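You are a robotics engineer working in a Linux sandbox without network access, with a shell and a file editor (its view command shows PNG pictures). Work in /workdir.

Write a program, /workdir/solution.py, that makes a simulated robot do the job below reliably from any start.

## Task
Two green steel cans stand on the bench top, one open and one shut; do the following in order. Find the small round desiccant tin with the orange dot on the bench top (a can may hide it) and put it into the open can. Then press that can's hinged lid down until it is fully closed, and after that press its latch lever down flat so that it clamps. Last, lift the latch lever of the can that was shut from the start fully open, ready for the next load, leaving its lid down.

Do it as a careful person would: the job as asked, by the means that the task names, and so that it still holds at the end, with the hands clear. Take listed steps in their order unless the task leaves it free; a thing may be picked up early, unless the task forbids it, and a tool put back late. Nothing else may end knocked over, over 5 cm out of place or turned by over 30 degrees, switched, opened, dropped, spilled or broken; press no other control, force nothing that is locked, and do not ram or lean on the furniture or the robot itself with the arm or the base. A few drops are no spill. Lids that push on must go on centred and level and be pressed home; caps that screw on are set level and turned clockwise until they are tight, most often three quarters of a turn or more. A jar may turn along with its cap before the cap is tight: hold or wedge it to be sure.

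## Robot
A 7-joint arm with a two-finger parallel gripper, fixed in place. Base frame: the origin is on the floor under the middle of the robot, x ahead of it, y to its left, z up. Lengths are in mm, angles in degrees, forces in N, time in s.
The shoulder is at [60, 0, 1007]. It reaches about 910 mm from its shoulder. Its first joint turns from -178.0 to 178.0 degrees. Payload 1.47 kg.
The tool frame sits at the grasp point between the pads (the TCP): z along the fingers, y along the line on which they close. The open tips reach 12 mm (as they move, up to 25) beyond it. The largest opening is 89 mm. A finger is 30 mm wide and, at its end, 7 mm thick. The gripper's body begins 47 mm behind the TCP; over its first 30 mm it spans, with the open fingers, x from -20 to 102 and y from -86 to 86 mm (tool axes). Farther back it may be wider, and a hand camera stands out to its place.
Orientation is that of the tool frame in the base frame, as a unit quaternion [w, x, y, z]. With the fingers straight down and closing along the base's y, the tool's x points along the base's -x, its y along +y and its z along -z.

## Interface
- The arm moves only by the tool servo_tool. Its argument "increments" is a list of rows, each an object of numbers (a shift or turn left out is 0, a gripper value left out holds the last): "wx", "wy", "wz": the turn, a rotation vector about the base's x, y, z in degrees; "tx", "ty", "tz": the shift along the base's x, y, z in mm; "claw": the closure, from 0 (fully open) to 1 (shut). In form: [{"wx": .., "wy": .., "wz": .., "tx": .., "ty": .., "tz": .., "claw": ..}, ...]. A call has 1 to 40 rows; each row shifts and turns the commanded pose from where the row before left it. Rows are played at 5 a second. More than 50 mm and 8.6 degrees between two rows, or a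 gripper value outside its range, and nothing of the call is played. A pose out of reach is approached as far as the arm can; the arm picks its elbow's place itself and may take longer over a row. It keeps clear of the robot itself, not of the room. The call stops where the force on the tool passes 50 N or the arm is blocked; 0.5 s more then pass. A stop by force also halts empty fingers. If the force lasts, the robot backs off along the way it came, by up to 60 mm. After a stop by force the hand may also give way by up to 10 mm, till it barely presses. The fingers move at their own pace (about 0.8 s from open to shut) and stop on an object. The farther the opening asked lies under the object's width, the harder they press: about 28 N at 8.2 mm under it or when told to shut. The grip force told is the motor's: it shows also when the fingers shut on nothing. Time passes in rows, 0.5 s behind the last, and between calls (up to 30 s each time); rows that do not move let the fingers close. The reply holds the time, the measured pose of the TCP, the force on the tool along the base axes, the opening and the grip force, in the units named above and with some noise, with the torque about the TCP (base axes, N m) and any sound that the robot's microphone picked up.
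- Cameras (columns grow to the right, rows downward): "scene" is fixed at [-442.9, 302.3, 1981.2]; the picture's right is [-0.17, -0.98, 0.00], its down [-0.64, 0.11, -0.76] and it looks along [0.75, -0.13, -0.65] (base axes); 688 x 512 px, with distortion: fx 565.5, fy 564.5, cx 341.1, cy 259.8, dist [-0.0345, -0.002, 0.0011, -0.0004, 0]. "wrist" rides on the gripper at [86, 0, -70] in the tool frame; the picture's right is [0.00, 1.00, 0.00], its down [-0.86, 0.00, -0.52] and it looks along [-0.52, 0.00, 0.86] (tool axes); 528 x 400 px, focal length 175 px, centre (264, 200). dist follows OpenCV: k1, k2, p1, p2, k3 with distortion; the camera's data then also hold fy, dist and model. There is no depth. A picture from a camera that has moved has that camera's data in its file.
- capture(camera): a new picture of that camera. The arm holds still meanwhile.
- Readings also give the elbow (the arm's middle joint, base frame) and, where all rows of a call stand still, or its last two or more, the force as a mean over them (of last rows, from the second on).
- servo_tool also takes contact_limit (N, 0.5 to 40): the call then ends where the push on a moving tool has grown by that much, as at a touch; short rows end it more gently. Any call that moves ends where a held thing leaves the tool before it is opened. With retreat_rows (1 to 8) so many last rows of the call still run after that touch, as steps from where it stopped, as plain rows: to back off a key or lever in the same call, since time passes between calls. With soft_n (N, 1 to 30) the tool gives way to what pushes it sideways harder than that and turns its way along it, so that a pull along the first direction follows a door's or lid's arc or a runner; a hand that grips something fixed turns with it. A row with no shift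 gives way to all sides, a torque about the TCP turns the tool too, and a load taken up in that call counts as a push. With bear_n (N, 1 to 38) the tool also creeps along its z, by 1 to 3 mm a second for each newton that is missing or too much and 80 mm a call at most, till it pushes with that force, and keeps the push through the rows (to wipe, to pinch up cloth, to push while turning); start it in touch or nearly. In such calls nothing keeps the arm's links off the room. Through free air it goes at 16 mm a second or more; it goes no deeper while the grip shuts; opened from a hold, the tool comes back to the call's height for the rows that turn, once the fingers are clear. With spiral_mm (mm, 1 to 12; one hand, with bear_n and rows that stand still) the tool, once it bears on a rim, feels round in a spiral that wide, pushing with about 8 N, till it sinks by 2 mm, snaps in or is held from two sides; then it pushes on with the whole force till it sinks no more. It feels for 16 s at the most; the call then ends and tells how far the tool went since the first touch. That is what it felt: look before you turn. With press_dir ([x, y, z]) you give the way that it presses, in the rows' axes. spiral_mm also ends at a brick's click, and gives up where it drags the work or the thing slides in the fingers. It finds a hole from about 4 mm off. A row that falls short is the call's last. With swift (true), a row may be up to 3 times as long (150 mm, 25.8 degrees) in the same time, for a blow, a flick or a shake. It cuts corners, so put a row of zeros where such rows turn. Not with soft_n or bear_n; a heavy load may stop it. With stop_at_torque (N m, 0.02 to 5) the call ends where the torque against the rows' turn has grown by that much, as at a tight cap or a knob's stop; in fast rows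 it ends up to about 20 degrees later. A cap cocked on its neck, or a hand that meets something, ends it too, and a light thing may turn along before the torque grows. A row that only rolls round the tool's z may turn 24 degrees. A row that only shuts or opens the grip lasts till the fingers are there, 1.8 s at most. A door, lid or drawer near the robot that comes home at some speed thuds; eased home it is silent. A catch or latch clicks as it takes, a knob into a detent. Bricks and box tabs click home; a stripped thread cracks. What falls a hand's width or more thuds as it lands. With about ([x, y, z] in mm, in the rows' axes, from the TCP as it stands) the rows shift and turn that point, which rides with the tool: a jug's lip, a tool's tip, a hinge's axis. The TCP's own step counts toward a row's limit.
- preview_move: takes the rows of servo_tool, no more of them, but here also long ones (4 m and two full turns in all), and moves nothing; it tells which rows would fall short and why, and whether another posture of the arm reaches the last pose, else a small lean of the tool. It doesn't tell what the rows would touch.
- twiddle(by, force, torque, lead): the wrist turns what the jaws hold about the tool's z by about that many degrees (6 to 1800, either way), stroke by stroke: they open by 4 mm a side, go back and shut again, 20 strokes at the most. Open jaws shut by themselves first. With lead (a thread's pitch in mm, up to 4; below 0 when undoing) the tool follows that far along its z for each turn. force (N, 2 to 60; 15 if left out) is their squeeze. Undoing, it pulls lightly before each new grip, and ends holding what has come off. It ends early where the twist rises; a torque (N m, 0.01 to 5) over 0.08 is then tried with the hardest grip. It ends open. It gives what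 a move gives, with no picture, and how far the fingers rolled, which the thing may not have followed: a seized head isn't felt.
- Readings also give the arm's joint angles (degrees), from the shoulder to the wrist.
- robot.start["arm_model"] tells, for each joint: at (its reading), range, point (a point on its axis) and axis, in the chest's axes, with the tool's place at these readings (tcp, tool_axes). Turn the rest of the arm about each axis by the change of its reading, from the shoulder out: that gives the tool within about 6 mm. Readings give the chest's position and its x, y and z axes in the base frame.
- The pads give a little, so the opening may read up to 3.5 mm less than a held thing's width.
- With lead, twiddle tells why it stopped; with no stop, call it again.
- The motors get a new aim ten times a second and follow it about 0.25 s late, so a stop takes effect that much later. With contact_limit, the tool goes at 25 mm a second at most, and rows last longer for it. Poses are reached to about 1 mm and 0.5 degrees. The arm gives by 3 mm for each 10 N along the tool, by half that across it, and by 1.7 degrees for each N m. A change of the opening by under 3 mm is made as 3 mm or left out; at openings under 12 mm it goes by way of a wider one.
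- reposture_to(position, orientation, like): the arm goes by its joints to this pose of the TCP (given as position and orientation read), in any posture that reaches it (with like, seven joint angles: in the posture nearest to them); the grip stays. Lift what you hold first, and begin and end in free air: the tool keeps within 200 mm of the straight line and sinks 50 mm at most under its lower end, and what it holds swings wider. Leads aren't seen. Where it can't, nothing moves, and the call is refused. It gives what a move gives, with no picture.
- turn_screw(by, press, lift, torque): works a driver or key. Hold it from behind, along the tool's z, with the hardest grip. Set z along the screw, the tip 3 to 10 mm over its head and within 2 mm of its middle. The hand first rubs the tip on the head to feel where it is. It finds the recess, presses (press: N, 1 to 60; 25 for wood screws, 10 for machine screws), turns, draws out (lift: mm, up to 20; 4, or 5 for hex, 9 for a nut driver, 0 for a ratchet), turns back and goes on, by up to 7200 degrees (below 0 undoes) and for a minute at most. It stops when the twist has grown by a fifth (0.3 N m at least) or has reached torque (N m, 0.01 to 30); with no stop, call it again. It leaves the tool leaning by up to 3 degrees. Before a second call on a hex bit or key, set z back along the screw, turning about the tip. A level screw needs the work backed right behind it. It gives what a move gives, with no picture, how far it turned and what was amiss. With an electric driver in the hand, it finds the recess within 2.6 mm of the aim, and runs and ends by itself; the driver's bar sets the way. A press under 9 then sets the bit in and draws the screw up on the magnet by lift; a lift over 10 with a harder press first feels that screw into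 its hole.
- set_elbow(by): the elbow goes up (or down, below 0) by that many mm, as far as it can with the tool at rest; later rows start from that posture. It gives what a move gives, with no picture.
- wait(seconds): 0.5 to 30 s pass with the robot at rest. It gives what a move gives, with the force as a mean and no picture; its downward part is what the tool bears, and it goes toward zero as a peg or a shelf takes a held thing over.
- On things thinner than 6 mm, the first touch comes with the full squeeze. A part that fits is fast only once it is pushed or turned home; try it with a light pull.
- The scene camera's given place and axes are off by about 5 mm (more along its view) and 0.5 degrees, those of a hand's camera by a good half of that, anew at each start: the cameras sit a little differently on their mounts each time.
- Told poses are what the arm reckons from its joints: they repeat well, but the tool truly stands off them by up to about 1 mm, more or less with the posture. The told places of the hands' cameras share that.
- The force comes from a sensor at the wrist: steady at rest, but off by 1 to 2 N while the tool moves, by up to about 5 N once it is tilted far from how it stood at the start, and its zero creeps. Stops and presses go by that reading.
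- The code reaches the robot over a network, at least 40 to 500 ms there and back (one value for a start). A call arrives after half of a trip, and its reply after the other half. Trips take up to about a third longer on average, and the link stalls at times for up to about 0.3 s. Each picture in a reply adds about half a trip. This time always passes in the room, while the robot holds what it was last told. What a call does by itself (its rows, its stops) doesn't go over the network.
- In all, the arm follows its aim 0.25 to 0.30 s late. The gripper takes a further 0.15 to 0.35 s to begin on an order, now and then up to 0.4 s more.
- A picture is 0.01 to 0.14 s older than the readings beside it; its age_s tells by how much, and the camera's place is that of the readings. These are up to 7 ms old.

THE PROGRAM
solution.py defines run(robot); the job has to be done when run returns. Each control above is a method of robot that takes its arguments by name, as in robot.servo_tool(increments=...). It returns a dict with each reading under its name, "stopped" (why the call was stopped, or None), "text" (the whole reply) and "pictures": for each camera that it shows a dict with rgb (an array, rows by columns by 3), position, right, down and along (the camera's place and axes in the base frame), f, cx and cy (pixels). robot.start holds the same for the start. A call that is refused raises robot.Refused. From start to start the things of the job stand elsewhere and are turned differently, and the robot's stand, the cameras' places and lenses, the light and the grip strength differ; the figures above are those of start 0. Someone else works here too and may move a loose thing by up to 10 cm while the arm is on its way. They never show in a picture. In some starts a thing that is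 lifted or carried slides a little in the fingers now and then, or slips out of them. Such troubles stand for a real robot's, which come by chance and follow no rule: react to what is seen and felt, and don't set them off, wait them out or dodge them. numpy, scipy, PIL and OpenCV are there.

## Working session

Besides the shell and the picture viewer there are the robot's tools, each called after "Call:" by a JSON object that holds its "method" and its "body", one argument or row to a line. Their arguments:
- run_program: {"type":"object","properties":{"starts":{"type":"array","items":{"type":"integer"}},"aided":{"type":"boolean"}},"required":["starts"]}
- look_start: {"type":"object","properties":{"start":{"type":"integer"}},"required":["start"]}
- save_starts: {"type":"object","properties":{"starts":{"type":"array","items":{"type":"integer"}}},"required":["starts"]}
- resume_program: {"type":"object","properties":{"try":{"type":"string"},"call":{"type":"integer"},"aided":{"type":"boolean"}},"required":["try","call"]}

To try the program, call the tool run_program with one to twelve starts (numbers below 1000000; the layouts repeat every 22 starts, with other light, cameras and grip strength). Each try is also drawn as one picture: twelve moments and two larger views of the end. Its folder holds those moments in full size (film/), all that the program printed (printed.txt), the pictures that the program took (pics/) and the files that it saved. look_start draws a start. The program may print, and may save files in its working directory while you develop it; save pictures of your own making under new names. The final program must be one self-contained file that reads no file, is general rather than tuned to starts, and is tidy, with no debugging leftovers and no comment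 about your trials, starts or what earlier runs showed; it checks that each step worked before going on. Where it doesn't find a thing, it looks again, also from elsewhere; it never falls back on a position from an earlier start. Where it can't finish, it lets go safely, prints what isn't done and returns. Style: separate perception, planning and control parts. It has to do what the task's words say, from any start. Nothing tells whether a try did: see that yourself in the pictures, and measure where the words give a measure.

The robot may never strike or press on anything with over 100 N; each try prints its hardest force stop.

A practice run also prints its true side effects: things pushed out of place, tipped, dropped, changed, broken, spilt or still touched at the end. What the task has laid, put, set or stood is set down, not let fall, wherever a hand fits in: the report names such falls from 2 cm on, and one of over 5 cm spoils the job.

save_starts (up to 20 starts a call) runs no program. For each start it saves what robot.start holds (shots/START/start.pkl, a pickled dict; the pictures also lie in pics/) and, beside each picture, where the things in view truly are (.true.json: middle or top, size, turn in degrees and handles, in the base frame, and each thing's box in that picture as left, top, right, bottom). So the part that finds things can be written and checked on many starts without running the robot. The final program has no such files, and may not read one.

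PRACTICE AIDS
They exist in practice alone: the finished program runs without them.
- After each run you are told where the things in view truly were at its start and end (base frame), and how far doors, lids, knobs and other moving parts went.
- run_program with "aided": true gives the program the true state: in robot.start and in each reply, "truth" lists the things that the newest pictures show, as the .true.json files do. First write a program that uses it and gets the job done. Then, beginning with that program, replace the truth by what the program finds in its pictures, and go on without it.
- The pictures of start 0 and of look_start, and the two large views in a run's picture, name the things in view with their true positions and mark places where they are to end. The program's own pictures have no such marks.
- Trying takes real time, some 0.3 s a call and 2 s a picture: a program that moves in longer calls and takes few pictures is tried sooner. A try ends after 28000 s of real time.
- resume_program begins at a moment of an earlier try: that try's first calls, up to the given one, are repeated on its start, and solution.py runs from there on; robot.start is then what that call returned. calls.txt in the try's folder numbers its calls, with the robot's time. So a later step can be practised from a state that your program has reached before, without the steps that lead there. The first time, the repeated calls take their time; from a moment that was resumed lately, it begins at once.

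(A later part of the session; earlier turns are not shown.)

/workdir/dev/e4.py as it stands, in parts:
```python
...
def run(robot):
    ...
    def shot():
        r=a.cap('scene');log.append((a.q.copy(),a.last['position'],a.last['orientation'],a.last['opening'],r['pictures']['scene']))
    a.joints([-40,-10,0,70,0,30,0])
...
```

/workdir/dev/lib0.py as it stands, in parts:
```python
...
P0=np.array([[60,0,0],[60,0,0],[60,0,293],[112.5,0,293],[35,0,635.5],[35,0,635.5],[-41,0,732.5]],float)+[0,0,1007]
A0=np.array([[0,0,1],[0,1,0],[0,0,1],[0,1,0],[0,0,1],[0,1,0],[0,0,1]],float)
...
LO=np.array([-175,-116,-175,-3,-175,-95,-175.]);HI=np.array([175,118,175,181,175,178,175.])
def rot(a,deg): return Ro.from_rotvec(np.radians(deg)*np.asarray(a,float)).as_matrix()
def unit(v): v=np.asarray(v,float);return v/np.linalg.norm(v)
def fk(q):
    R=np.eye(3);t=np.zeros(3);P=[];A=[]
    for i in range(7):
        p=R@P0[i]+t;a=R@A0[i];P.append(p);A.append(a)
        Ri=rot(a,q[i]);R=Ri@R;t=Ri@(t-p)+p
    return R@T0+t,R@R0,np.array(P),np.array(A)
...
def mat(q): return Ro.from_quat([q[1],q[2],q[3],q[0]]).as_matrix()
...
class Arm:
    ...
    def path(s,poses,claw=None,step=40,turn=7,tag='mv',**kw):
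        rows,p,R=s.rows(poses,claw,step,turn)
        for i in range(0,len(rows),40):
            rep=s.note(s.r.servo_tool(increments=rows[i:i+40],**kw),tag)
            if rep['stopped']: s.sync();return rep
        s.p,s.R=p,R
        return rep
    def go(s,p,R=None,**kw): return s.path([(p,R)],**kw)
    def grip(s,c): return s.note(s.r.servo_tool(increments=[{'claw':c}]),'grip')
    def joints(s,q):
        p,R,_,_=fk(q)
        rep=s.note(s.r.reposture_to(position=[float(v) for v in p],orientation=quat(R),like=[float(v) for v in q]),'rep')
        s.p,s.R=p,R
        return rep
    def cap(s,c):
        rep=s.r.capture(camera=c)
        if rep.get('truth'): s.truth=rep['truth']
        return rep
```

```bash
cd /workdir; cat > dev/vis.py <<'E'
import pickle,json,numpy as np,cv2
def load(s): return pickle.load(open(f'/workdir/shots/{s}/start.pkl','rb'))
def truth(s):
    T={}
    for c in('scene','wrist'):
        for t in json.load(open(f'/workdir/shots/{s}/pics/000_{c}.true.json'))['things']:
            T[(t['name'],tuple(t.get('centre',t.get('top'))))]=t
    return list(T.values())
def loadpic(path):
    c=json.load(open(path+'.json'))
    c={k:(np.array(v) if isinstance(v,list) else v) for k,v in c.items()}
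    c['rgb']=cv2.imread(path+'.png')[:,:,::-1].copy()
    return c
def proj(c,P):
    d=np.asarray(P,float)-c['position']
    z=d@c['along'];x=d@c['right']/z;y=d@c['down']/z
    if 'dist' in c:
        k1,k2,p1,p2,k3=c['dist'];r2=x*x+y*y;k=1+k1*r2+k2*r2**2+k3*r2**3
        x,y=x*k+2*p1*x*y+p2*(r2+2*x*x),y*k+p1*(r2+2*y*y)+2*p2*x*y
    return np.stack([x*c['f']+c['cx'],y*c.get('fy',c['f'])+c['cy']],-1),z
def ray(c,uv):
    K=np.array([[c['f'],0,c['cx']],[0,c.get('fy',c['f']),c['cy']],[0,0,1.]])
    x,y=cv2.undistortPoints(np.array(uv,float).reshape(1,1,2),K,np.array(c.get('dist',np.zeros(5)),float)).ravel()
    d=c['right']*x+c['down']*y+c['along'];return d/np.linalg.norm(d)
def tri(obs):
    A=np.zeros((3,3));b=np.zeros(3)
    for o,d in obs:
        M=np.eye(3)-np.outer(d,d);A+=M;b+=M@o
    p=np.linalg.solve(A,b)
    return p,[round(float(np.linalg.norm(np.cross(p-o,d))),1) for o,d in obs]
def benchframe(s):
    L=[t for t in truth(s) if t['name']=='can latch' and t['now']<5 and (abs(t['axis'][0]+.71)<.02 or t['axis'][1]==1)][0]
    o=np.array(L['pivot']);o[2]=0
    a=np.array([1,1,0])/2**.5 if L['axis'][0]<-.5 else np.array([1.,0,0])
    return o,np.column_stack([a,[-a[1],a[0],0],[0,0,1]])
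E
cat > tmp/ortho.py <<'E'
import sys;sys.path.insert(0,'dev')
from vis import *
A,B=np.meshgrid(np.arange(-500,800,1.5),np.arange(900,-1100,-1.5))
st=[]
for s in list(range(27))+[30,32,47,69,91]:
    c=load(s)['pictures']['scene'];o,R=benchframe(s)
    P=np.stack([A,B,A*0+880],-1)@R.T+o
    uv,z=proj(c,P)
    im=cv2.remap(c['rgb'],uv[...,0].astype('f4'),uv[...,1].astype('f4'),cv2.INTER_LINEAR).astype('f4')
    im[im.sum(2)==0]=np.nan
    st.append(im.astype('f2'))
    print(s,'robot in bench frame',(-o@R).round(),end='; ')
    for t in truth(s):
        if 'centre' in t and ('tin' in t['name'].split()[-1] or 'waiting' in t['name']): print(((np.array(t['centre'])-o)@R).round()[:2],end=' ')
    print()
m=np.zeros(st[0].shape,np.uint8)
for i in range(0,m.shape[0],100): m[i:i+100]=np.nan_to_num(np.nanmedian(np.array([x[i:i+100] for x in st],'f4'),0))
m=m[:,:,::-1].copy()
for a in range(-500,800,100): cv2.line(m,(int((a+500)/1.5),0),(int((a+500)/1.5),2000),(255,0,0),1);cv2.putText(m,str(a),(int((a+500)/1.5)+2,12),0,.4,(0,255,255))
for b in range(-1000,900,100): cv2.line(m,(0,int((900-b)/1.5)),(2000,int((900-b)/1.5)),(255,0,0),1);cv2.putText(m,str(b),(2,int((900-b)/1.5)-2),0,.4,(0,255,255))
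cv2.imwrite('tmp/a.png',m)
E
python3 tmp/ortho.py 2>/dev/null | head -22
```

```text
0 robot in bench frame [-565. -200.    0.]; [ 113. -622.] [ -28. -286.] 
1 robot in bench frame [-465. -200.    0.]; [  89. -768.] [ -18. -365.] 
2 robot in bench frame [-465. -150.    0.]; [  -1. -631.] [ -77. -371.] 
3 robot in bench frame [-515. -200.    0.]; [  36. -824.] [ -39. -489.] 
4 robot in bench frame [-465. -150.    0.]; [ -98. -831.] [ -76. -356.] 
5 robot in bench frame [-465. -300.    0.]; [ -87. -762.] [ -22. -470.] 
6 robot in bench frame [-465. -100.    0.]; [ 125. -474.] [ -91. -386.] 
7 robot in bench frame [-515.  -50.    0.]; [ 168. -479.] [ -69. -316.] 
8 robot in bench frame [-615. -450.    0.]; [ -17. -728.] [ -37. -473.] 
9 robot in bench frame [-465. -100.    0.]; [  66. -771.] [ -34. -300.] 
10 robot in bench frame [-515. -200.    0.]; [  11. -694.] [ -51. -262.] 
11 robot in bench frame [-515. -200.    0.]; [-135. -763.] [ -26. -289.] 
12 robot in bench frame [-515. -150.    0.]; [ 103. -723.] [ -67. -327.] 
13 robot in bench frame [-515. -150.    0.]; [ -12. -675.] [   1. -375.] 
14 robot in bench frame [-465. -200.    0.]; [ -66. -692.] [ -43. -299.] 
15 robot in bench frame [-465. -200.    0.]; [  76. -803.] [ -29. -296.] 
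16 robot in bench frame [-515. -150.    0.]; [ -69. -700.] [ -21. -475.] 
17 robot in bench frame [-515. -200.    0.]; [  53. -603.] [ -45. -385.] 
18 robot in bench frame [-565. -100.    0.]; [ -33. -661.] [ -25. -187.] 
19 robot in bench frame [-565. -151.    0.]; [ -64. -827.] [ -25. -364.] 
20 robot in bench frame [-515.  -50.    0.]; [-121. -644.] [ -37. -286.] 
21 robot in bench frame [-515. -150.    0.]; [-112. -578.] [ -54. -305.] 
```

View /workdir/tmp/a.png

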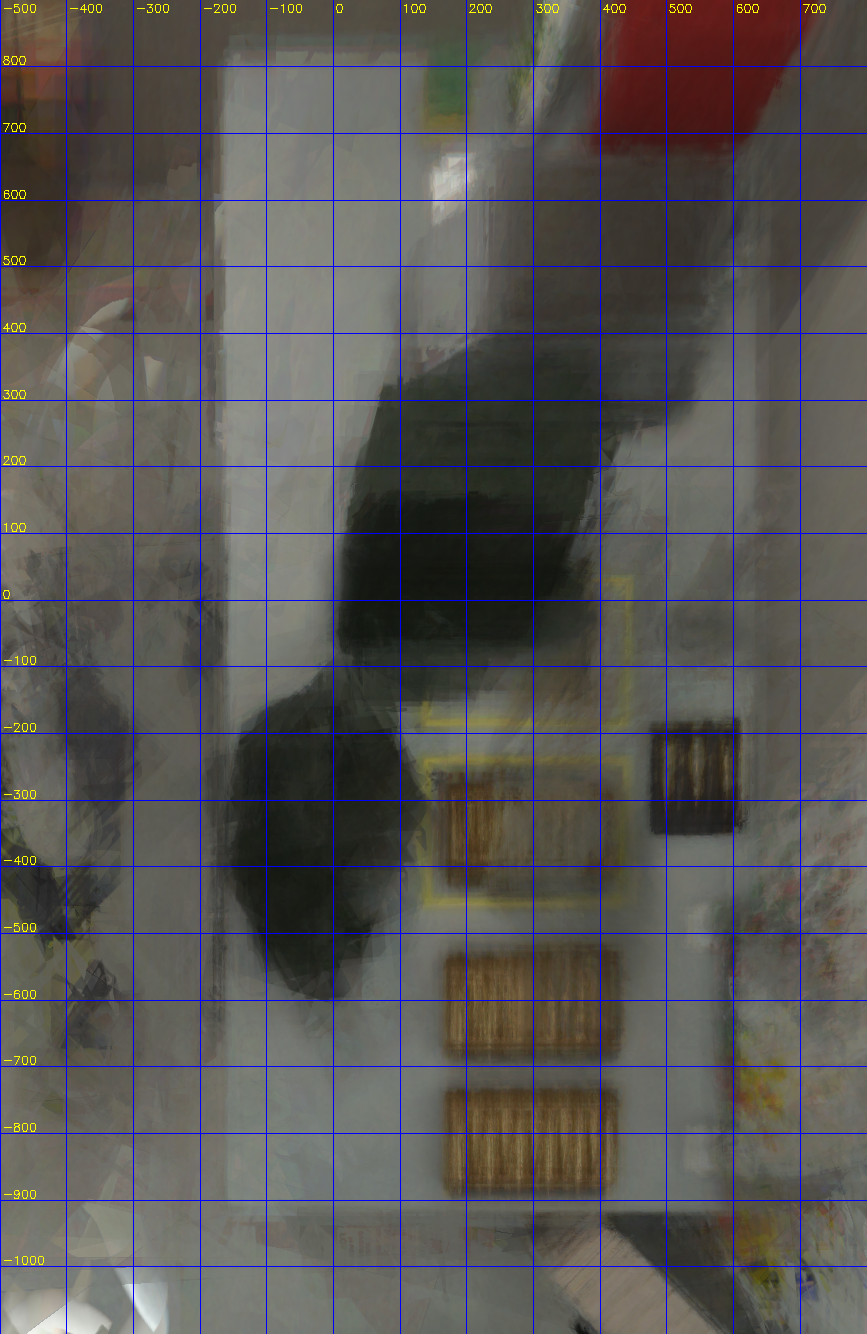

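```bash
cd /workdir; grep -o '{"name": "metal frame[^}]*}' shots/6/pics/000_scene.true.json; cat > tmp/ov.py <<'E'
import sys;sys.path.insert(0,'dev')
from vis import *
from lib0 import fk
def wire(im,c,lo,hi,o=np.zeros(3),R=np.eye(3),col=(0,255,255),k=1):
    C=np.array([[x,y,z] for x in(lo[0],hi[0]) for y in(lo[1],hi[1]) for z in(lo[2],hi[2])],float)@R.T+o
    for i in range(8):
        for b in(1,2,4):
            if not i&b:
                uv,z=proj(c,np.linspace(C[i],C[i|b],12))
                if z.min()>50 and abs(uv).max()<1200: cv2.polylines(im,[((uv+.5)*k).astype(np.int32)],False,col,1)
BOX=[((-165,-900,845),(635,800,880)),((205,-440,880),(365,-260,1210)),((160,-885,880),(420,-735,905)),((160,-680,880),(420,-525,905)),((160,-425,880),(420,-275,905)),((480,-900,880),(620,-440,1290)),((100,190,880),(520,500,1000)),((470,300,880),(560,420,1290)),((470,-70,880),(560,20,1040))]
ROB=[((-130,-150,690),(170,170,740)),((-110,110,740),(-60,160,1500)),((-160,40,1480),(0,230,1600))]
ims=[]
for s in map(int,sys.argv[1:]):
    d=load(s);c=d['pictures']['scene'];o,R=benchframe(s)
    im=cv2.resize((255*(c['rgb'][:,:,::-1]/255.)**.7).astype(np.uint8),None,fx=1.1,fy=1.1)
    for lo,hi in BOX: wire(im,c,lo,hi,o,R,k=1.1)
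    for lo,hi in ROB: wire(im,c,lo,hi,col=(255,0,255),k=1.1)
    ims.append(im)
cv2.imwrite('tmp/a.png',np.vstack([np.hstack(ims[:2]),np.hstack(ims[2:])]))
E
python3 tmp/ov.py 2 8 19 0
```

```text
{"name": "metal frame", "centre": [707.0, 354.0, 1045.0], "size": [164.0, 132.0, 330.0], "yaw": -45.0, "tilt": 0, "foot_top_z": [880.0, 1210.0], "box": [468, 328, 608, 482]}
```

View /workdir/tmp/a.png

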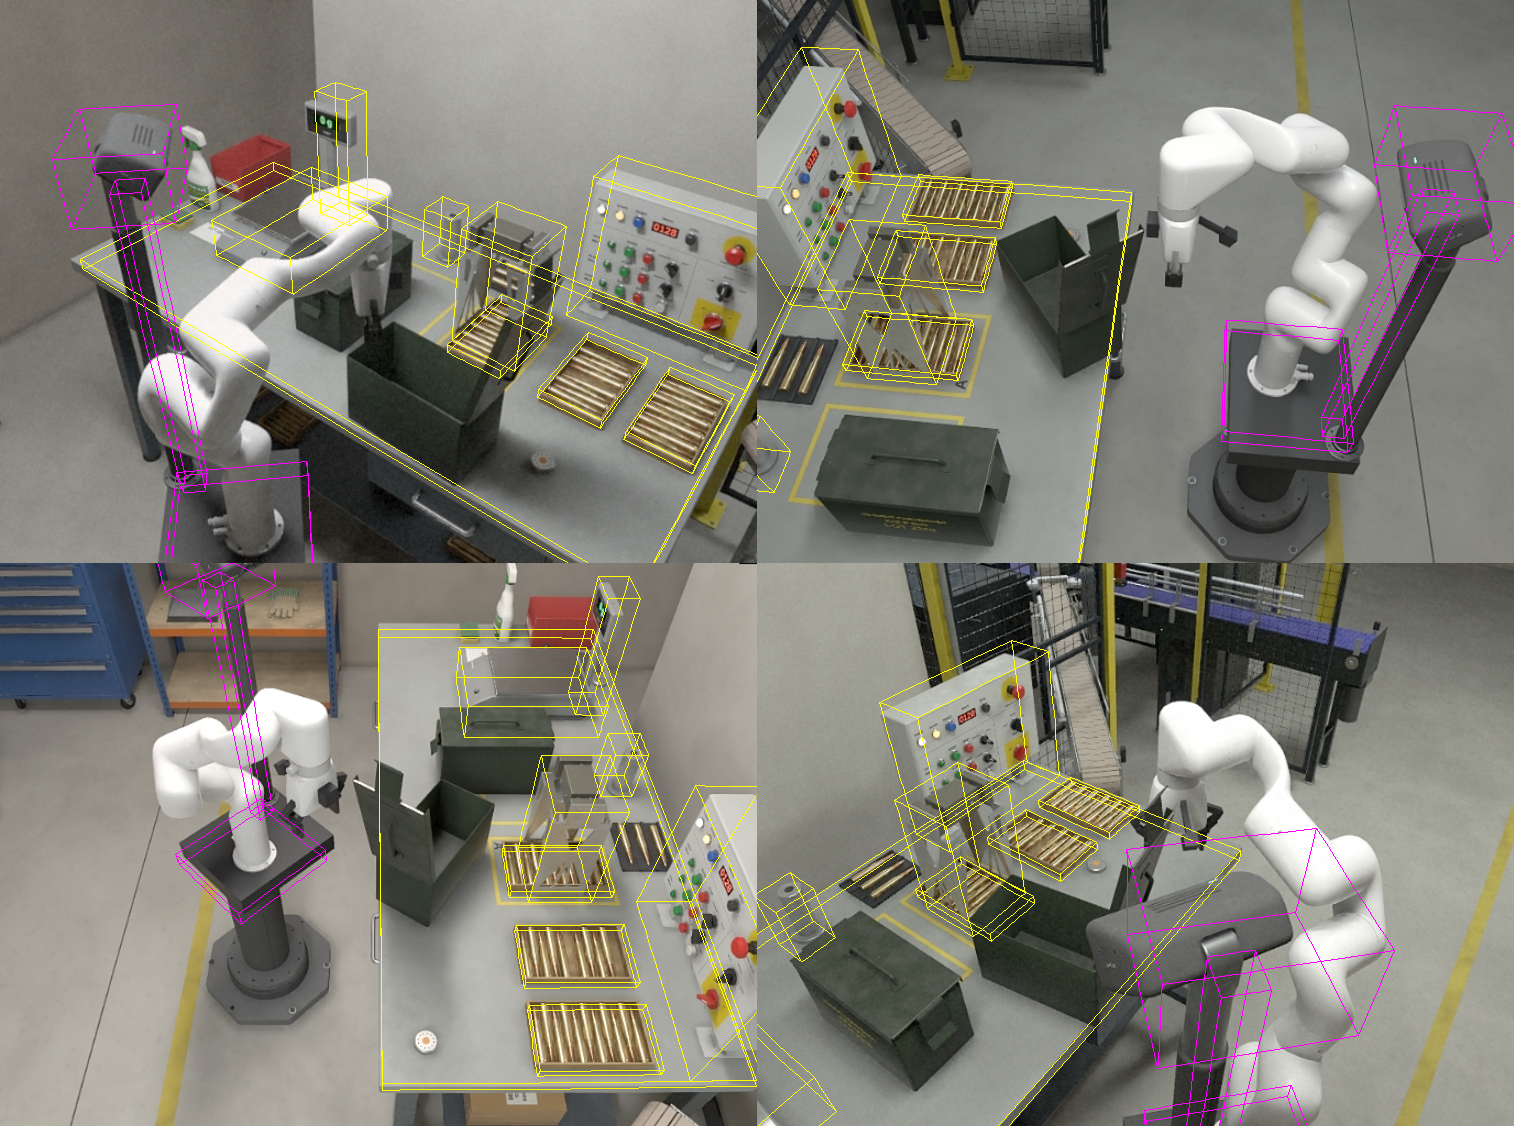

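```bash
cd /workdir; cat > dev/rough.py <<'E'
Z=np.array([0,0,1.])
def links(q):
    R=np.eye(3);t=np.zeros(3);out=[]
    for i in range(7):
        p=R@P0[i]+t;a=R@A0[i];Ri=rot(a,q[i]);R=Ri@R;t=Ri@(t-p)+p;out.append((R,t))
    return out
def rough_pts(q):
    p,R,P,A=fk(q)
    return np.vstack([np.linspace(P[1],P[3],4)[1:],np.linspace(P[3],P[5],5)[1:],np.linspace(P[6]-97*R[:,2],p,4)])
def boxd(P,c,h,R=np.eye(3)):
    d=np.abs((P-c)@R)-h;return np.linalg.norm(np.maximum(d,0),axis=-1)
def rough_ok(q,truth):
    P=rough_pts(q)
    if P[3:,2].min()<1230 or P[:,2].min()<1130: return False
    if boxd(P,np.array([-100,170,1200]),np.array([50,100,420])).min()<120: return False
    for t in truth:
        if t['name']=='can lid' and t['now']>50:
            if np.linalg.norm(P[:,None]-np.linspace(t['pivot'],2.4*np.array(t['centre'])-1.4*np.array(t['pivot']),6),axis=-1).min()<220: return False
    if P[:,0].max()>600: return False
    return True
def pxl(c,p):
    d=p-c['position'];return np.array([d@c['right'],d@c['down']])/(d@c['along'])*c['f']+[c['cx'],c['cy']],d@c['along']
def run(robot):
    a=Arm(robot);T=robot.start['truth'];c=robot.start['pictures']['scene']
    rng=np.random.default_rng(1)
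    a.go(a.p+[-40,0,40]);a.grip(0.42)
    log=[]
    while len(log)<30:
        q=a.q+rng.normal(size=7)*[40,20,40,25,70,50,120]
        if (q<LO+8).any() or (q>HI-8).any() or q[3]>120 or q[5]<-30 or q[5]>140: continue
        p,R,P,A=fk(q)
        if not all(50<pxl(c,x)[0][0]<640 and 50<pxl(c,x)[0][1]<470 for x in (p,P[6],P[5])): continue
        if pxl(c,p)[1]>(750 if len(log)<20 else 1500): continue
        if not all(rough_ok(x,T) for x in np.linspace(a.q,q,14)[2:]): continue
        try: a.joints(q)
        except robot.Refused as e: print('refused',q,e);continue
        r=a.cap('scene');log.append((a.q.copy(),a.last['position'],a.last['orientation'],a.last['opening'],r['pictures']['scene']))
    pickle.dump(log,open('carve.pkl','wb'))
E
cat dev/lib0.py dev/rough.py > solution.py; cat > tmp/fake.py <<'E'
import sys,pickle;sys.path.insert(0,'/workdir');sys.path.insert(0,'/workdir/dev')
import solution as S,vis,numpy as np,time
class R:
    class Refused(Exception):pass
    def __init__(s,n): s.start=vis.load(n);s.start['truth']=vis.truth(n);s.l=dict(s.start)
    def servo_tool(s,**k): return s.l
    def reposture_to(s,like,**k): s.l=dict(s.l);s.l['joint angles']=like;return s.l
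    def capture(s,**k): return s.start
import os;os.chdir('/workdir/tmp')
t=time.time();S.run(R(int(sys.argv[1])));print(time.time()-t)
E
for s in 12 21 10 20; do timeout 100 python3 tmp/fake.py $s | tail -1; done
```

```text
(no output)
```

```bash
cd /workdir; python3 - <<'E'
import re
s=open('dev/rough.py').read()
s=s.replace("""    while len(log)<30:
""","""    tries=0
    while len(log)<30 and tries<60000:
        tries+=1
""").replace("(750 if len(log)<20 else 1500)","(800+tries/40)").replace("P[:,2].min()<1130","P[:,2].min()<1040").replace(".min()<220",".min()<180").replace("        r=a.cap('scene')","        tries=0;print('d',pxl(c,p)[1]);r=a.cap('scene')").replace("(800+tries/40)","(700+tries/4)").replace("tries<60000","tries<6000")
open('dev/rough.py','w').write(s)
E
cat dev/lib0.py dev/rough.py > solution.py; for s in 12 10 20 7; do timeout 120 python3 tmp/fake.py $s | grep -v '^rep\|^mv\|^grip' | cut -c1-6 | tr '\n' ' '; echo; done
```

```text
d 698. d 659. d 736. d 670. d 454. d 565. d 471. d 626. d 406. d 417. d 442. d 675. d 646. d 605. d 506. d 635. d 585. d 543. d 668. d 466. d 640. d 521. d 406. d 504. d 401. d 511. d 470. d 476. d 484. d 538. 0.1492 
d 613. d 595. d 622. d 601. d 587. d 611. d 609. d 513. d 536. d 431. d 678. d 407. d 421. d 556. d 446. d 497. d 360. d 310. d 477. d 437. d 350. d 413. d 469. d 463. d 413. d 350. d 503. d 364. d 423. d 489. 0.2008 
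d 753. d 729. d 541. d 512. d 628. d 612. d 534. d 557. d 397. d 536. d 431. d 563. d 519. d 503. d 676. d 558. d 530. d 622. d 429. d 497. d 596. d 627. d 550. d 342. d 358. d 362. d 358. d 406. d 341. d 447. 0.3346 
d 736. d 678. d 571. d 595. d 637. d 659. d 611. d 477. d 548. d 694. d 377. d 385. d 420. d 368. d 437. d 441. d 375. d 442. d 623. d 419. d 469. d 527. d 594. d 421. d 532. d 363. d 382. d 557. d 500. d 571. 0.2206 
```

Call:
{"method": "run_program", "body": {
  "starts": [12,7],
  "aided": true
}}

```text
start 12: the program ran to its end; ended at 74 s after 64 calls; force stops 0; side effects: none; picture: runs/009_start12/film.png
truly, at the start (base frame, mm): orange-dot desiccant tin middle [842.0, 32.0, 887.0], turned 40.0 degrees; can lid middle [608.0, 88.0, 1209.0], turned to 103.0 degrees (shut 0.0, open 103.0); can latch middle [635.0, 71.0, 1401.0], turned to 70.0 degrees (shut 0.0, open 70.0); can latch middle [255.0, 467.0, 1022.0], turned to -0.0 degrees (shut 0.0, open 70.0); waiting unmarked steel can middle [442.0, 191.0, 971.0], turned 58.0 degrees
truly, at the end (base frame, mm): orange-dot desiccant tin middle [842.0, 32.0, 887.0], turned 40.0 degrees; can lid middle [608.0, 88.0, 1209.0], turned to 103.0 degrees (shut 0.0, open 103.0); can latch middle [635.0, 71.0, 1401.0], turned to 70.0 degrees (shut 0.0, open 70.0)
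truly, parts that move: can lid turns from 0 (shut) to 103 (open) degrees: 103 at the start, 103 to 103 on the way, 103 at the end; can latch turns from 0 (shut) to 70 (open) degrees: 70 at the start, 70 to 70 on the way, 70 at the end; can latch turns from 0 (shut) to 70 (open) degrees: -0 at the start, -0 to -0 on the way, -0 at the end; can latch turns from 0 (shut) to 70 (open) degrees: 70 at the start, 70 to 70 on the way, 70 at the end
p 52.1 0.1 q [-138.7, -52.3, 42.9, 60.4, 77.4, 35.4, -70.7] stop None []
d 566.7799841973754
rep t 46.0 p [422.1, -191.9, 1503.3] F [0.1, 0.1, -0.1] T [-0.02, -0.02, -0.03] op 52.1 0.0 q [-132.9, -61.9, 20.0, 99.1, 96.5, 85.8, 2.4] stop None []
d 659.109648852214
rep t 47.6 p [560.8, -203.8, 1411.9] F [-0.1, 0.4, 0.0] T [-0.02, -0.03, -0.02] op 52.1 0.0 q [-115.3, -55.1, 49.3, 94.3, 57.5, 48.4, 31.4] stop None []
d 702.7991088167673
rep t 49.6 p [562.1, -202.1, 1497.6] F [-0.4, 0.4, 0.3] T [0.01, 0.0, -0.01] op 52.1 0.1 q [-119.0, -52.9, 51.2, 87.2, 51.6, 35.2, 84.2] stop None []
d 639.5545779899371
rep t 51.7 p [576.9, -31.7, 1657.1] F [-0.2, 0.5, -0.4] T [0.02, -0.02, -0.04] op 52.1 0.1 q [-131.0, -58.0, 40.1, 66.1, 98.4, 32.3, 149.5] stop None []
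d 624.8141810981999
rep t 53.8 p [381.6, -252.2, 1722.7] F [-0.3, 0.7, 0.1] T [0.06, 0.03, -0.05] op 52.1 0.0 q [-139.5, -42.6, 39.3, 69.5, 101.3, 26.5, 97.6] stop None []
d 459.79858025996776
rep t 55.8 p [495.7, -216.6, 1672.4] F [-0.7, 0.5, -0.4] T [0.02, 0.03, 0.0] op 52.1 0.1 q [-130.4, -40.8, 54.5, 68.6, 119.3, 15.3, 41.8] stop None []
d 505.8618732710217
rep t 57.8 p [419.7, -174.3, 1722.8] F [-0.2, 0.7, -0.3] T [0.09, 0.01, -0.07] op 52.1 0.1 q [-81.0, -23.8, 29.3, 75.6, 139.0, 31.6, 79.6] stop None []
d 504.651188859912
rep t 59.6 p [559.0, -121.4, 1521.3] F [-0.1, 0.6, -0.2] T [0.01, 0.0, -0.06] op 52.1 0.1 q [-79.0, -26.5, 60.4, 89.5, 94.5, -14.6, 68.0] stop None []
d 673.2018275959368
rep t 61.9 p [496.6, -158.3, 1629.7] F [0.1, 0.2, 0.1] T [-0.02, -0.02, -0.04] op 52.1 0.0 q [-128.5, -44.6, 39.2, 60.8, 55.4, 55.3, 37.8] stop None []
d 575.721029146975
rep t 63.2 p [435.7, -262.5, 1638.0] F [0.0, 0.3, -0.5] T [-0.06, -0.04, -0.02] op 52.1 0.0 q [-152.9, -52.9, 30.7, 64.3, 72.1, 57.0, 33.2] stop None []
d 510.4903936637653
rep t 65.3 p [395.4, -3.7, 1615.1] F [-0.1, 0.3, -0.1] T [-0.03, -0.02, -0.02] op 52.1 0.0 q [-97.7, -50.0, 32.2, 61.5, 13.4, 70.0, -28.5] stop None []
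d 699.0215568756654
rep t 68.0 p [549.8, -85.0, 1649.4] F [-0.4, 0.2, -0.1] T [0.01, 0.03, -0.02] op 52.1 0.1 q [-79.7, -11.6, 43.2, 69.8, -74.2, -16.3, -91.8] stop None []
d 600.9100933839745
rep t 70.1 p [571.9, -8.1, 1714.3] F [-0.4, 0.7, -0.1] T [0.03, 0.02, -0.06] op 52.1 0.1 q [-113.9, -15.7, 88.2, 55.2, -18.4, 6.0, -118.8] stop None []
d 597.6443534483244
rep t 73.4 p [507.3, -208.6, 1666.5] F [-0.5, 0.3, -0.3] T [-0.04, -0.02, 0.01] op 52.1 0.1 q [-101.2, -16.7, 59.0, 62.5, -15.0, 27.3, 7.8] stop None []
d 514.3429466530658

start 7: the program ran to its end; ended at 95 s after 62 calls; force stops 0; side effects: none; picture: runs/009_start7/film.png
truly, at the start (base frame, mm): orange-dot desiccant tin middle [786.0, 180.0, 887.0], turned -26.0 degrees; can lid middle [361.0, 261.0, 1209.0], turned to 103.0 degrees (shut 0.0, open 103.0); can latch middle [338.0, 283.0, 1401.0], turned to 70.0 degrees (shut 0.0, open 70.0); can latch middle [326.0, 396.0, 1022.0], turned to -0.0 degrees (shut 0.0, open 70.0); waiting unmarked steel can middle [504.0, 128.0, 971.0], turned -133.0 degrees
truly, at the end (base frame, mm): orange-dot desiccant tin middle [786.0, 180.0, 887.0], turned -26.0 degrees; can lid middle [361.0, 261.0, 1209.0], turned to 103.0 degrees (shut 0.0, open 103.0); can latch middle [338.0, 283.0, 1401.0], turned to 70.0 degrees (shut 0.0, open 70.0); can latch middle [326.0, 396.0, 1022.0], turned to -0.0 degrees (shut 0.0, open 70.0)
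truly, parts that move: can lid turns from 0 (shut) to 103 (open) degrees: 103 at the start, 103 to 103 on the way, 103 at the end; can latch turns from 0 (shut) to 70 (open) degrees: 70 at the start, 70 to 70 on the way, 70 at the end; can latch turns from 0 (shut) to 70 (open) degrees: -0 at the start, -0 to -0 on the way, -0 at the end; can latch turns from 0 (shut) to 70 (open) degrees: -0 at the start, -0 to -0 on the way, -0 at the end
 [0.06, -0.03, 0.02] op 51.9 0.0 q [7.9, 31.4, -159.7, 42.1, -81.5, 138.7, 39.2] stop None []
d 659.4392884633239
rep t 54.0 p [325.6, 293.2, 1614.6] F [-0.4, 0.3, -0.5] T [0.12, -0.05, 0.0] op 51.9 0.0 q [34.0, 35.1, -126.8, 32.4, -160.7, 116.2, 39.4] stop None []
d 629.0374329407637
rep t 57.4 p [150.1, 168.0, 1666.0] F [-0.2, 0.4, -0.4] T [0.12, -0.05, 0.02] op 51.9 0.1 q [28.5, 31.3, -151.5, 53.7, -130.1, 122.9, 153.6] stop None []
d 561.4463469214704
rep t 60.2 p [268.3, 399.9, 1682.8] F [-0.1, 0.1, -0.6] T [0.16, -0.06, 0.03] op 51.9 0.0 q [42.9, 27.5, -150.5, 12.8, -155.0, 82.7, 111.4] stop None []
d 511.3280261973033
rep t 65.2 p [166.9, 389.1, 1815.3] F [0.0, 0.1, -0.3] T [0.09, -0.11, 0.05] op 51.9 0.1 q [81.9, 26.4, -109.2, 12.7, -15.3, 3.1, 105.0] stop None []
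d 362.56418679132423
rep t 69.0 p [208.2, 383.9, 1592.4] F [-0.2, 0.2, -0.6] T [0.1, -0.05, 0.0] op 51.9 0.0 q [50.1, 16.5, -79.7, 8.4, 118.2, 104.7, 120.6] stop None []
d 569.9897703914936
rep t 71.9 p [18.5, 287.0, 1742.0] F [-0.1, 0.3, -0.2] T [0.09, -0.05, 0.09] op 51.9 0.1 q [66.8, 13.8, -49.2, 19.5, 143.5, 91.8, 25.7] stop None []
d 402.2810497692913
rep t 74.2 p [178.1, 403.2, 1765.5] F [-0.1, 0.4, -0.3] T [0.14, -0.06, 0.05] op 51.9 0.1 q [108.9, 13.9, -86.7, 41.0, 130.6, 61.6, 86.2] stop None []
d 404.2418842714451
rep t 76.6 p [241.2, 371.4, 1805.1] F [-0.3, 0.3, -0.5] T [0.15, -0.05, 0.03] op 51.9 0.1 q [108.2, 15.2, -79.1, 32.4, 122.6, 22.7, 16.8] stop None []
d 407.20876027798244
rep t 80.2 p [189.6, 327.6, 1833.7] F [-0.2, 0.4, -0.3] T [0.14, -0.07, 0.05] op 51.9 0.1 q [109.8, 7.9, -65.5, 29.7, 103.5, 26.0, 143.1] stop None []
d 378.1502200107507
rep t 83.5 p [167.6, 322.4, 1803.0] F [-0.3, 0.3, -0.4] T [0.14, -0.06, 0.01] op 51.9 0.1 q [131.0, 0.1, -65.7, 27.2, 19.3, 41.6, 27.2] stop None []
d 397.71414843454113
rep t 86.5 p [115.4, 145.9, 1769.6] F [0.1, 0.6, -0.3] T [0.08, -0.07, 0.1] op 51.9 0.2 q [137.9, -20.6, -62.4, 54.5, 118.4, 90.6, 62.9] stop None []
d 467.61650791622276
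rep t 89.2 p [145.9, 320.0, 1787.4] F [-0.5, -0.1, -0.3] T [0.12, -0.03, 0.0] op 51.9 0.1 q [94.2, 3.5, -62.1, 27.7, 92.8, 62.1, 146.3] stop None []
d 402.70182944847573
rep t 92.3 p [84.9, 371.7, 1467.8] F [0.3, 0.3, -0.6] T [0.04, 0.01, 0.04] op 51.9 0.0 q [84.5, 11.4, -44.1, 16.3, 54.0, 125.5, 38.5] stop None []
d 630.5918444913325
rep t 94.6 p [71.4, 350.9, 1768.2] F [0.1, 0.3, -0.3] T [0.13, -0.06, 0.05] op 51.9 0.1 q [79.7, 10.9, -56.4, 9.9, 89.7, 65.3, 67.7] stop None []
d 378.0767996623846
```

```bash
cd /workdir; cat > tmp/carve.py <<'E'
import sys;sys.path.insert(0,'dev')
from vis import *
from lib0 import *
def links(q):
    R=np.eye(3);t=np.zeros(3);out=[]
    for i in range(7):
        p=R@P0[i]+t;a=R@A0[i];Ri=rot(a,q[i]);R=Ri@R;t=Ri@(t-p)+p;out.append((R,t))
    return out
runs=[]
for f in ('runs/009_start12/carve.pkl','runs/009_start7/carve.pkl'):
    L=pickle.load(open(f,'rb'))
    S=np.array([cv2.GaussianBlur(l[4]['rgb'],(0,0),.8) for l in L]).astype('f4')
    g=S.mean(-1);med=np.median(g,0)
    S*=np.array([np.median(med/(x+1)) for x in g])[:,None,None,None]
    order=np.argsort(S.mean(-1),0);bg=np.take_along_axis(S,order[7][None,...,None],0)[0]
    d=np.abs(np.log((S+8)/(bg+8))).max(-1)
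    runs.append((L,(d>0.22).astype('f4')))
# hand
g=np.stack(np.meshgrid(np.arange(-110,130,3.),np.arange(-110,110,3.),np.arange(-280,50,3.),indexing='ij'),-1)
def score(P,L,M,tf,shift=np.zeros(2)):
    num=np.zeros(P.shape[:-1],'f4');den=num.copy()
    for l,m in zip(L,M):
        R,t=tf(l);uv,z=proj(l[4],P@R.T+t);uv+=shift
        ok=(uv[...,0]>0)&(uv[...,0]<687)&(uv[...,1]>0)&(uv[...,1]<511)
        i=np.clip(uv.round().astype(int),0,[687,511])
        num+=m[i[...,1],i[...,0]]*ok;den+=ok
    return num,den
tfh=lambda l:(mat(l[2]),np.array(l[1]))
sh=[]
for L,M in runs:
    best=max(((np.sum((lambda n,d:n/np.maximum(d,1))(*score(g[::2,::2,::2],L,M,tfh,np.array([x,y])))>0.9),x,y) for x in range(-10,11,2) for y in range(-10,11,2)))
    print(best);sh.append(np.array(best[1:]))
def full(P,tf):
    r=[score(P,L,M,tf,s) for (L,M),s in zip(runs,sh)]
    return (r[0][0]+r[1][0])/np.maximum(r[0][1]+r[1][1],1)
V=full(g,tfh);np.savez('tmp/hand.npz',g=g,V=V)
ga=np.stack(np.meshgrid(np.arange(-120,220,6.),np.arange(-150,150,6.),np.arange(930,1800,6.),indexing='ij'),-1)
np.savez('tmp/arm.npz',g=ga,V=np.array([full(ga,lambda l:links(l[0])[i]) for i in range(6)]))
E
time python3 tmp/carve.py; cat > tmp/cv.py <<'E'
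import numpy as np,cv2
def panel(V,ax,lo0,lo1,step,k,grid):
    im=(255*np.clip((V.max(ax)-.6)/.35,0,1)).astype(np.uint8).T[::-1]
    im=cv2.cvtColor(cv2.resize(im,None,fx=k,fy=k,interpolation=cv2.INTER_NEAREST),cv2.COLOR_GRAY2BGR);H=im.shape[0]
    for x in range(-300,300,grid):
        u=int(((x-lo0)/step+.5)*k);cv2.line(im,(u,0),(u,H),(255,120,0));cv2.putText(im,str(x),(u,10),0,.3,(0,255,255))
    for z in range(-300,1900,grid):
        u=H-int(((z-lo1)/step+.5)*k);cv2.line(im,(0,u),(2000,u),(255,120,0));cv2.putText(im,str(z),(0,u),0,.3,(0,255,255))
    return im
d=np.load('tmp/hand.npz');V=d['V']
cv2.imwrite('tmp/a.png',np.hstack([panel(V,1,-110,-280,3,7,20),panel(V,0,-110,-280,3,7,20)]))
d=np.load('tmp/arm.npz');V=d['V']
cv2.imwrite('tmp/b.png',np.vstack([np.hstack([panel(v,1,-120,930,6,4,50) for v in V]),np.hstack([np.pad(panel(v,0,-150,930,6,4,50),((0,0),(0,28),(0,0))) for v in V])]))
E
python3 tmp/cv.py
```

```text
(np.int64(3443), -2, -4)
(np.int64(3793), 0, -6)
real	0m49.913s
user	0m48.656s
sys	0m1.094s
```

View /workdir/tmp/a.png

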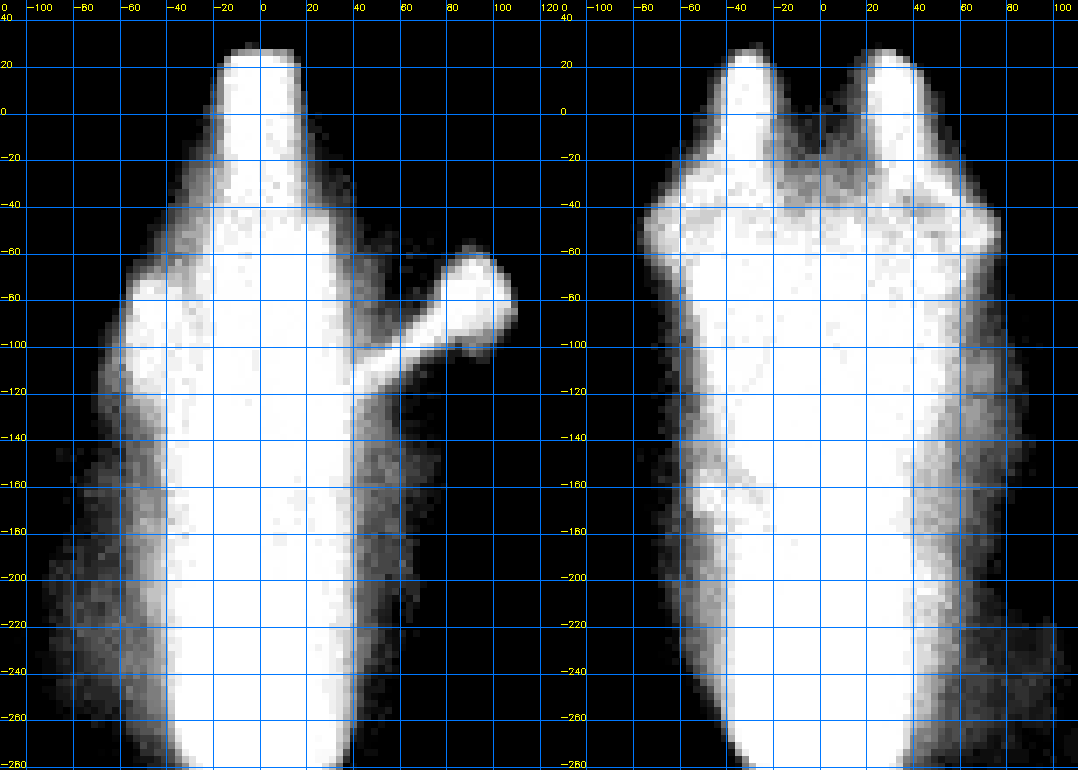

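View /workdir/tmp/b.png

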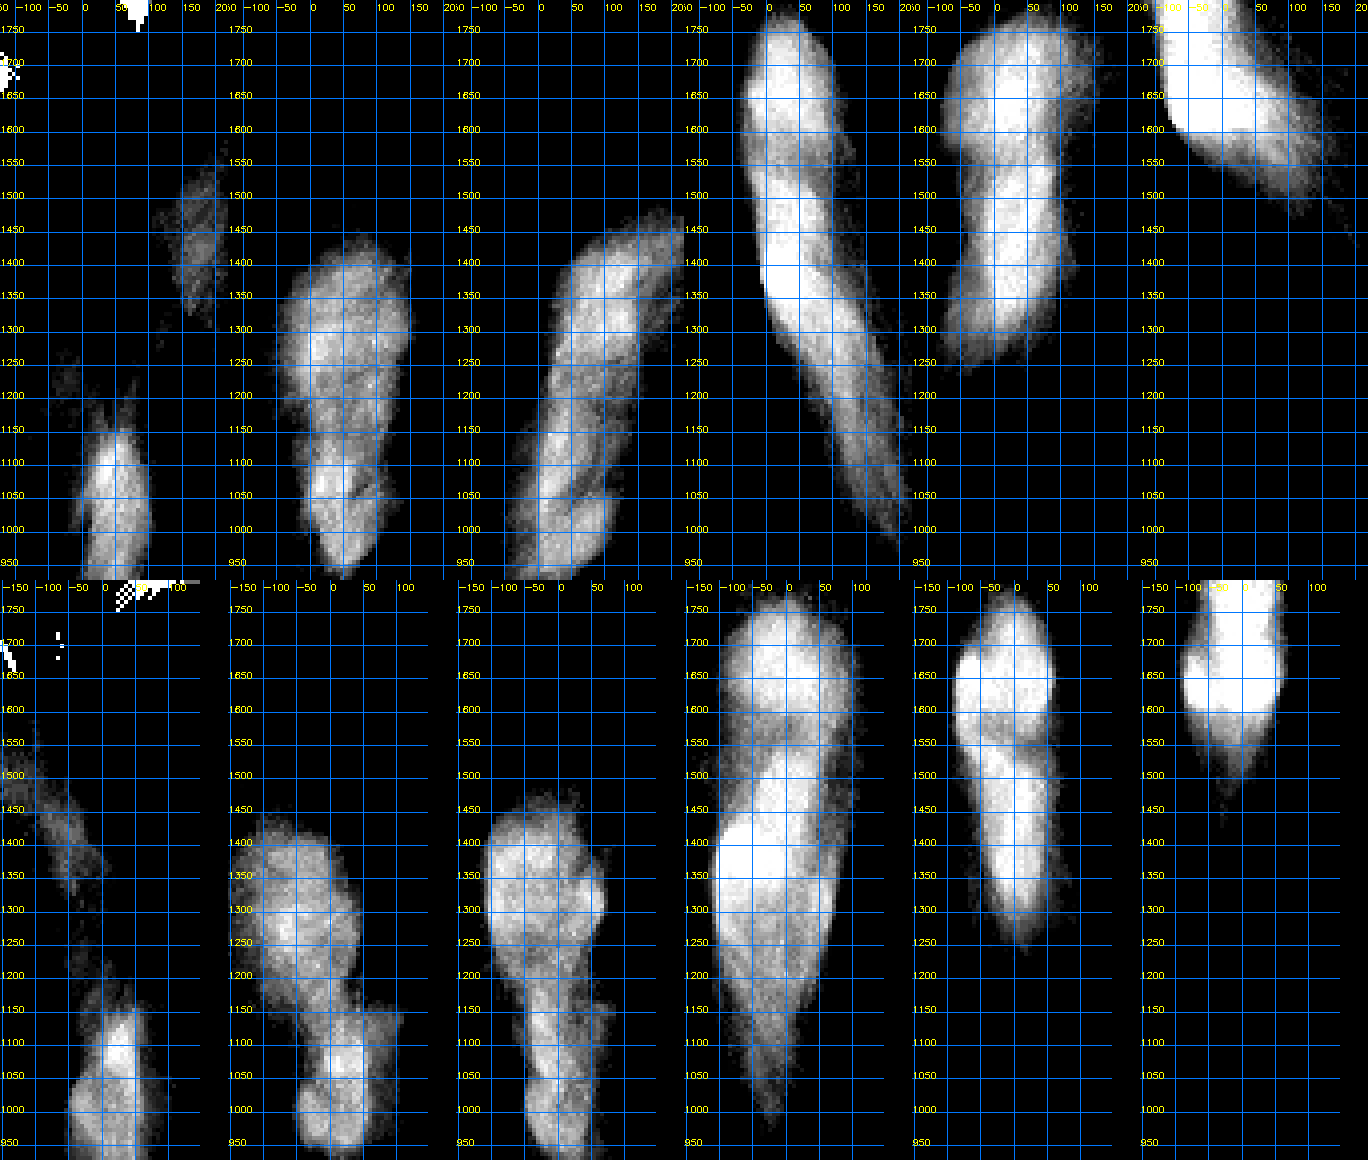

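```bash
cd /workdir; cat > tmp/caps.py <<'E'
import sys;sys.path.insert(0,'dev')
from vis import *
from lib0 import *
def links(q):
    R=np.eye(3);t=np.zeros(3);out=[]
    for i in range(7):
        p=R@P0[i]+t;a=R@A0[i];Ri=rot(a,q[i]);R=Ri@R;t=Ri@(t-p)+p;out.append((R,t))
    return out
CAP=[(0,(60,0,900),(60,0,1007),52),(0,(60,-15,1007),(60,30,1007),55),
(1,(60,70,1007),(60,70,1100),52),(1,(60,70,1100),(60,0,1150),52),(1,(60,0,1150),(60,0,1200),50),
(2,(60,0,1200),(60,0,1240),50),(2,(60,0,1240),(112,20,1300),52),(2,(112,20,1300),(112,-20,1300),52),
(3,(112,-65,1300),(45,-65,1380),50),(3,(45,-65,1380),(35,0,1420),50),(3,(35,0,1420),(35,0,1470),46),
(4,(35,0,1470),(35,0,1510),45),(4,(35,-10,1510),(35,-62,1580),38),(4,(35,-62,1580),(35,-55,1642),42),
(5,(35,-20,1642),(35,20,1642),46),(5,(35,10,1642),(-41,0,1642),46),(5,(-41,0,1642),(-41,0,1720),44),(5,(20,0,1660),(-41,0,1700),42)]
def draw(c,q,sh=(0,0)):
    im=c['rgb'][:,:,::-1].copy();Ls=links(q)
    cols=[(0,0,255),(0,200,0),(255,0,0),(0,200,255),(255,0,255),(255,255,0)]
    for k in range(6):
        m=np.zeros(im.shape[:2],np.uint8)
        for i,a,b,r in CAP:
            if i!=k: continue
            R,t=Ls[i];uv,z=proj(c,np.linspace(a,b,12)@R.T+t)
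            for u,d in zip(uv+sh,z): cv2.circle(m,tuple(u.round().astype(int).tolist()),int(round(r*c['f']/d)),255,-1)
        cs,_=cv2.findContours(m,cv2.RETR_EXTERNAL,cv2.CHAIN_APPROX_NONE);cv2.drawContours(im,cs,-1,cols[k],1)
    return im
if __name__=='__main__':
    ims=[]
    for s,(x,y) in ((2,(80,130)),(4,(240,20)),(10,(330,80)),(16,(60,110)),(12,(0,132)),(21,(0,80)),(8,(330,60)),(0,(330,100))):
        d=load(s);im=draw(d['pictures']['scene'],d['joint angles']);ims.append(im[y:y+380,x:x+340])
    cv2.imwrite('tmp/a.png',cv2.resize(np.vstack([np.hstack(ims[:4]),np.hstack(ims[4:])]),None,fx=1.15,fy=1.15))
E
python3 tmp/caps.py
```

```text
(no output)
```

View /workdir/tmp/a.png

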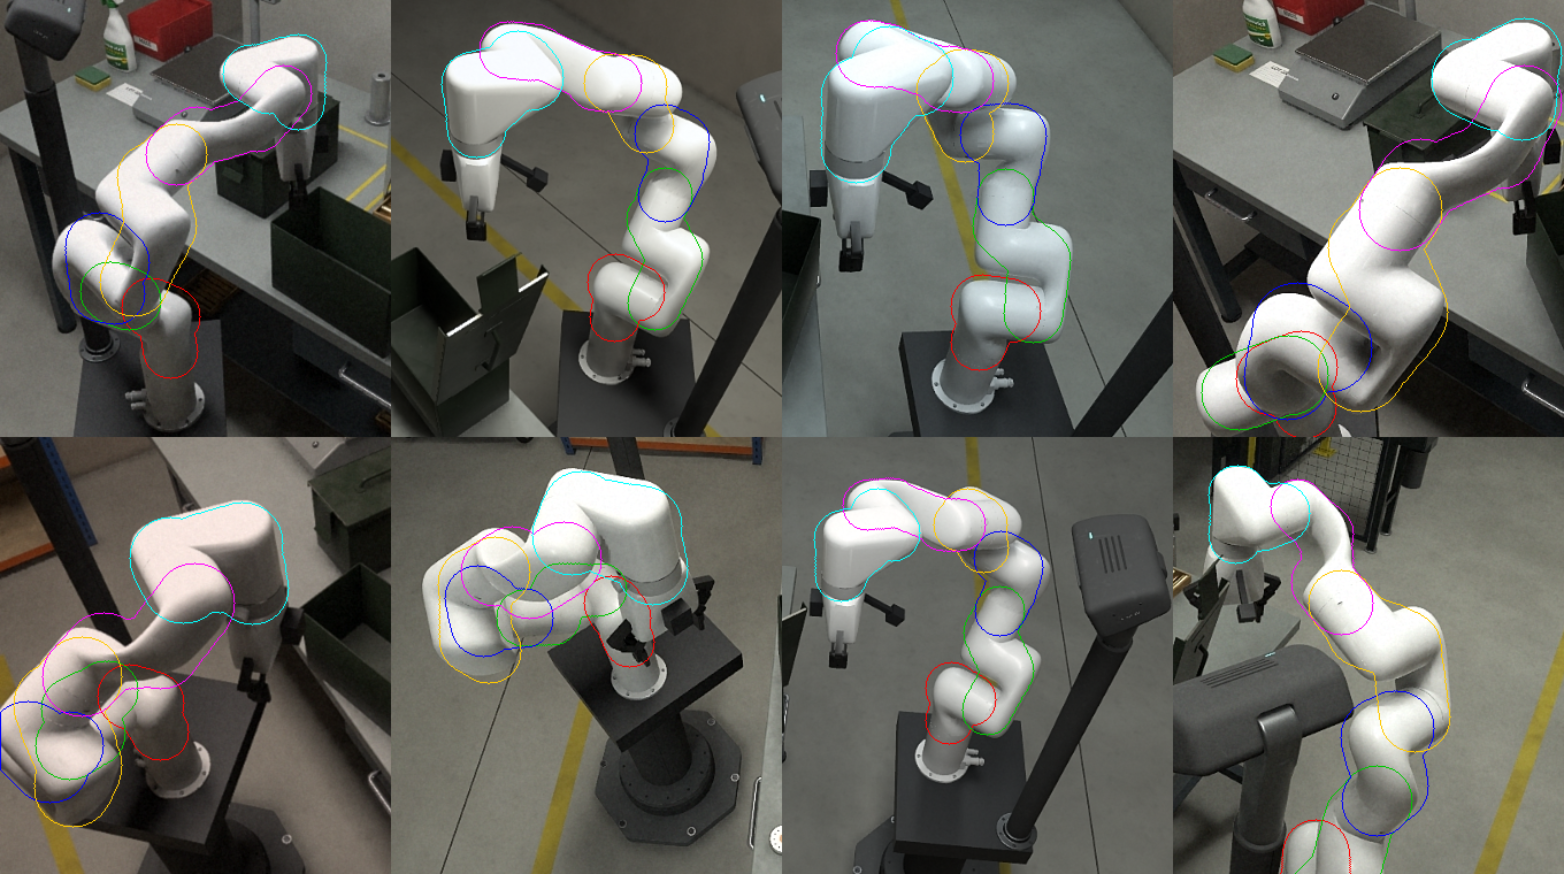

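```bash
cd /workdir; cat > tmp/hv.py <<'E'
import sys;sys.path.insert(0,'dev')
from vis import *
from lib0 import *
L=[(l,np.array([-2,-4])) for l in pickle.load(open('runs/009_start12/carve.pkl','rb'))]+[(l,np.array([0,-6])) for l in pickle.load(open('runs/009_start7/carve.pkl','rb'))]
def view(l):
    R=mat(l[2]);d=l[4]['position']-(np.array(l[1])-80*R[:,2]);return unit(d)@R,np.linalg.norm(d)
ims=[]
for want,plane,off in (([0,1,0],1,0),([0,-1,0],1,0),([1,0,0],0,0),([-1,0,0],0,-50),([0,0,1],2,-70),([0,0,1],2,-50)):
    l,sh=max(L,key=lambda x:view(x[0])[0]@want);print(view(l)[0]*10,view(l)[1])
    a,b=np.meshgrid(np.arange(-120,120,.5),np.arange(-190,50,.5) if plane<2 else np.arange(-120,120,.5))
    P=np.stack([a*0+off,a,b] if plane==0 else [a,a*0+off,b] if plane==1 else [a,b,a*0+off],-1)
    uv,z=proj(l[4],P@mat(l[2]).T+l[1]);uv=(uv+sh).astype('f4')
    im=cv2.remap(l[4]['rgb'][:,:,::-1],uv[...,0],uv[...,1],cv2.INTER_CUBIC);im=(255*(im/255)**.7).astype(np.uint8)
    for x in range(-100,120,20): cv2.line(im,((x+120)*2,0),((x+120)*2,480),(255,200,0));cv2.putText(im,str(x),((x+120)*2,10),0,.3,(0,0,255))
    for x in range(-180,120,20): y=int((x-b[0,0])*2);cv2.line(im,(0,y),(480,y),(255,200,0));cv2.putText(im,str(x),(0,y),0,.3,(0,0,255))
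    ims.append(im);L=[x for x in L if x[0] is not l]
cv2.imwrite('tmp/a.png',np.vstack([np.hstack(ims[:3]),np.hstack(ims[3:])]))
E
python3 tmp/hv.py
```

```text
[ 0.4 10.  -0.1] 632.7857388137026
[-1.8 -9.2  3.5] 592.6417835391292
[ 9.3 -3.8  0.2] 677.2396685115673
[-10.   -0.8  -0.4] 733.1502690495053
[-0.9 -1.3  9.9] 566.7666910956372
[ 3.3 -2.1  9.2] 684.5555836410272
```

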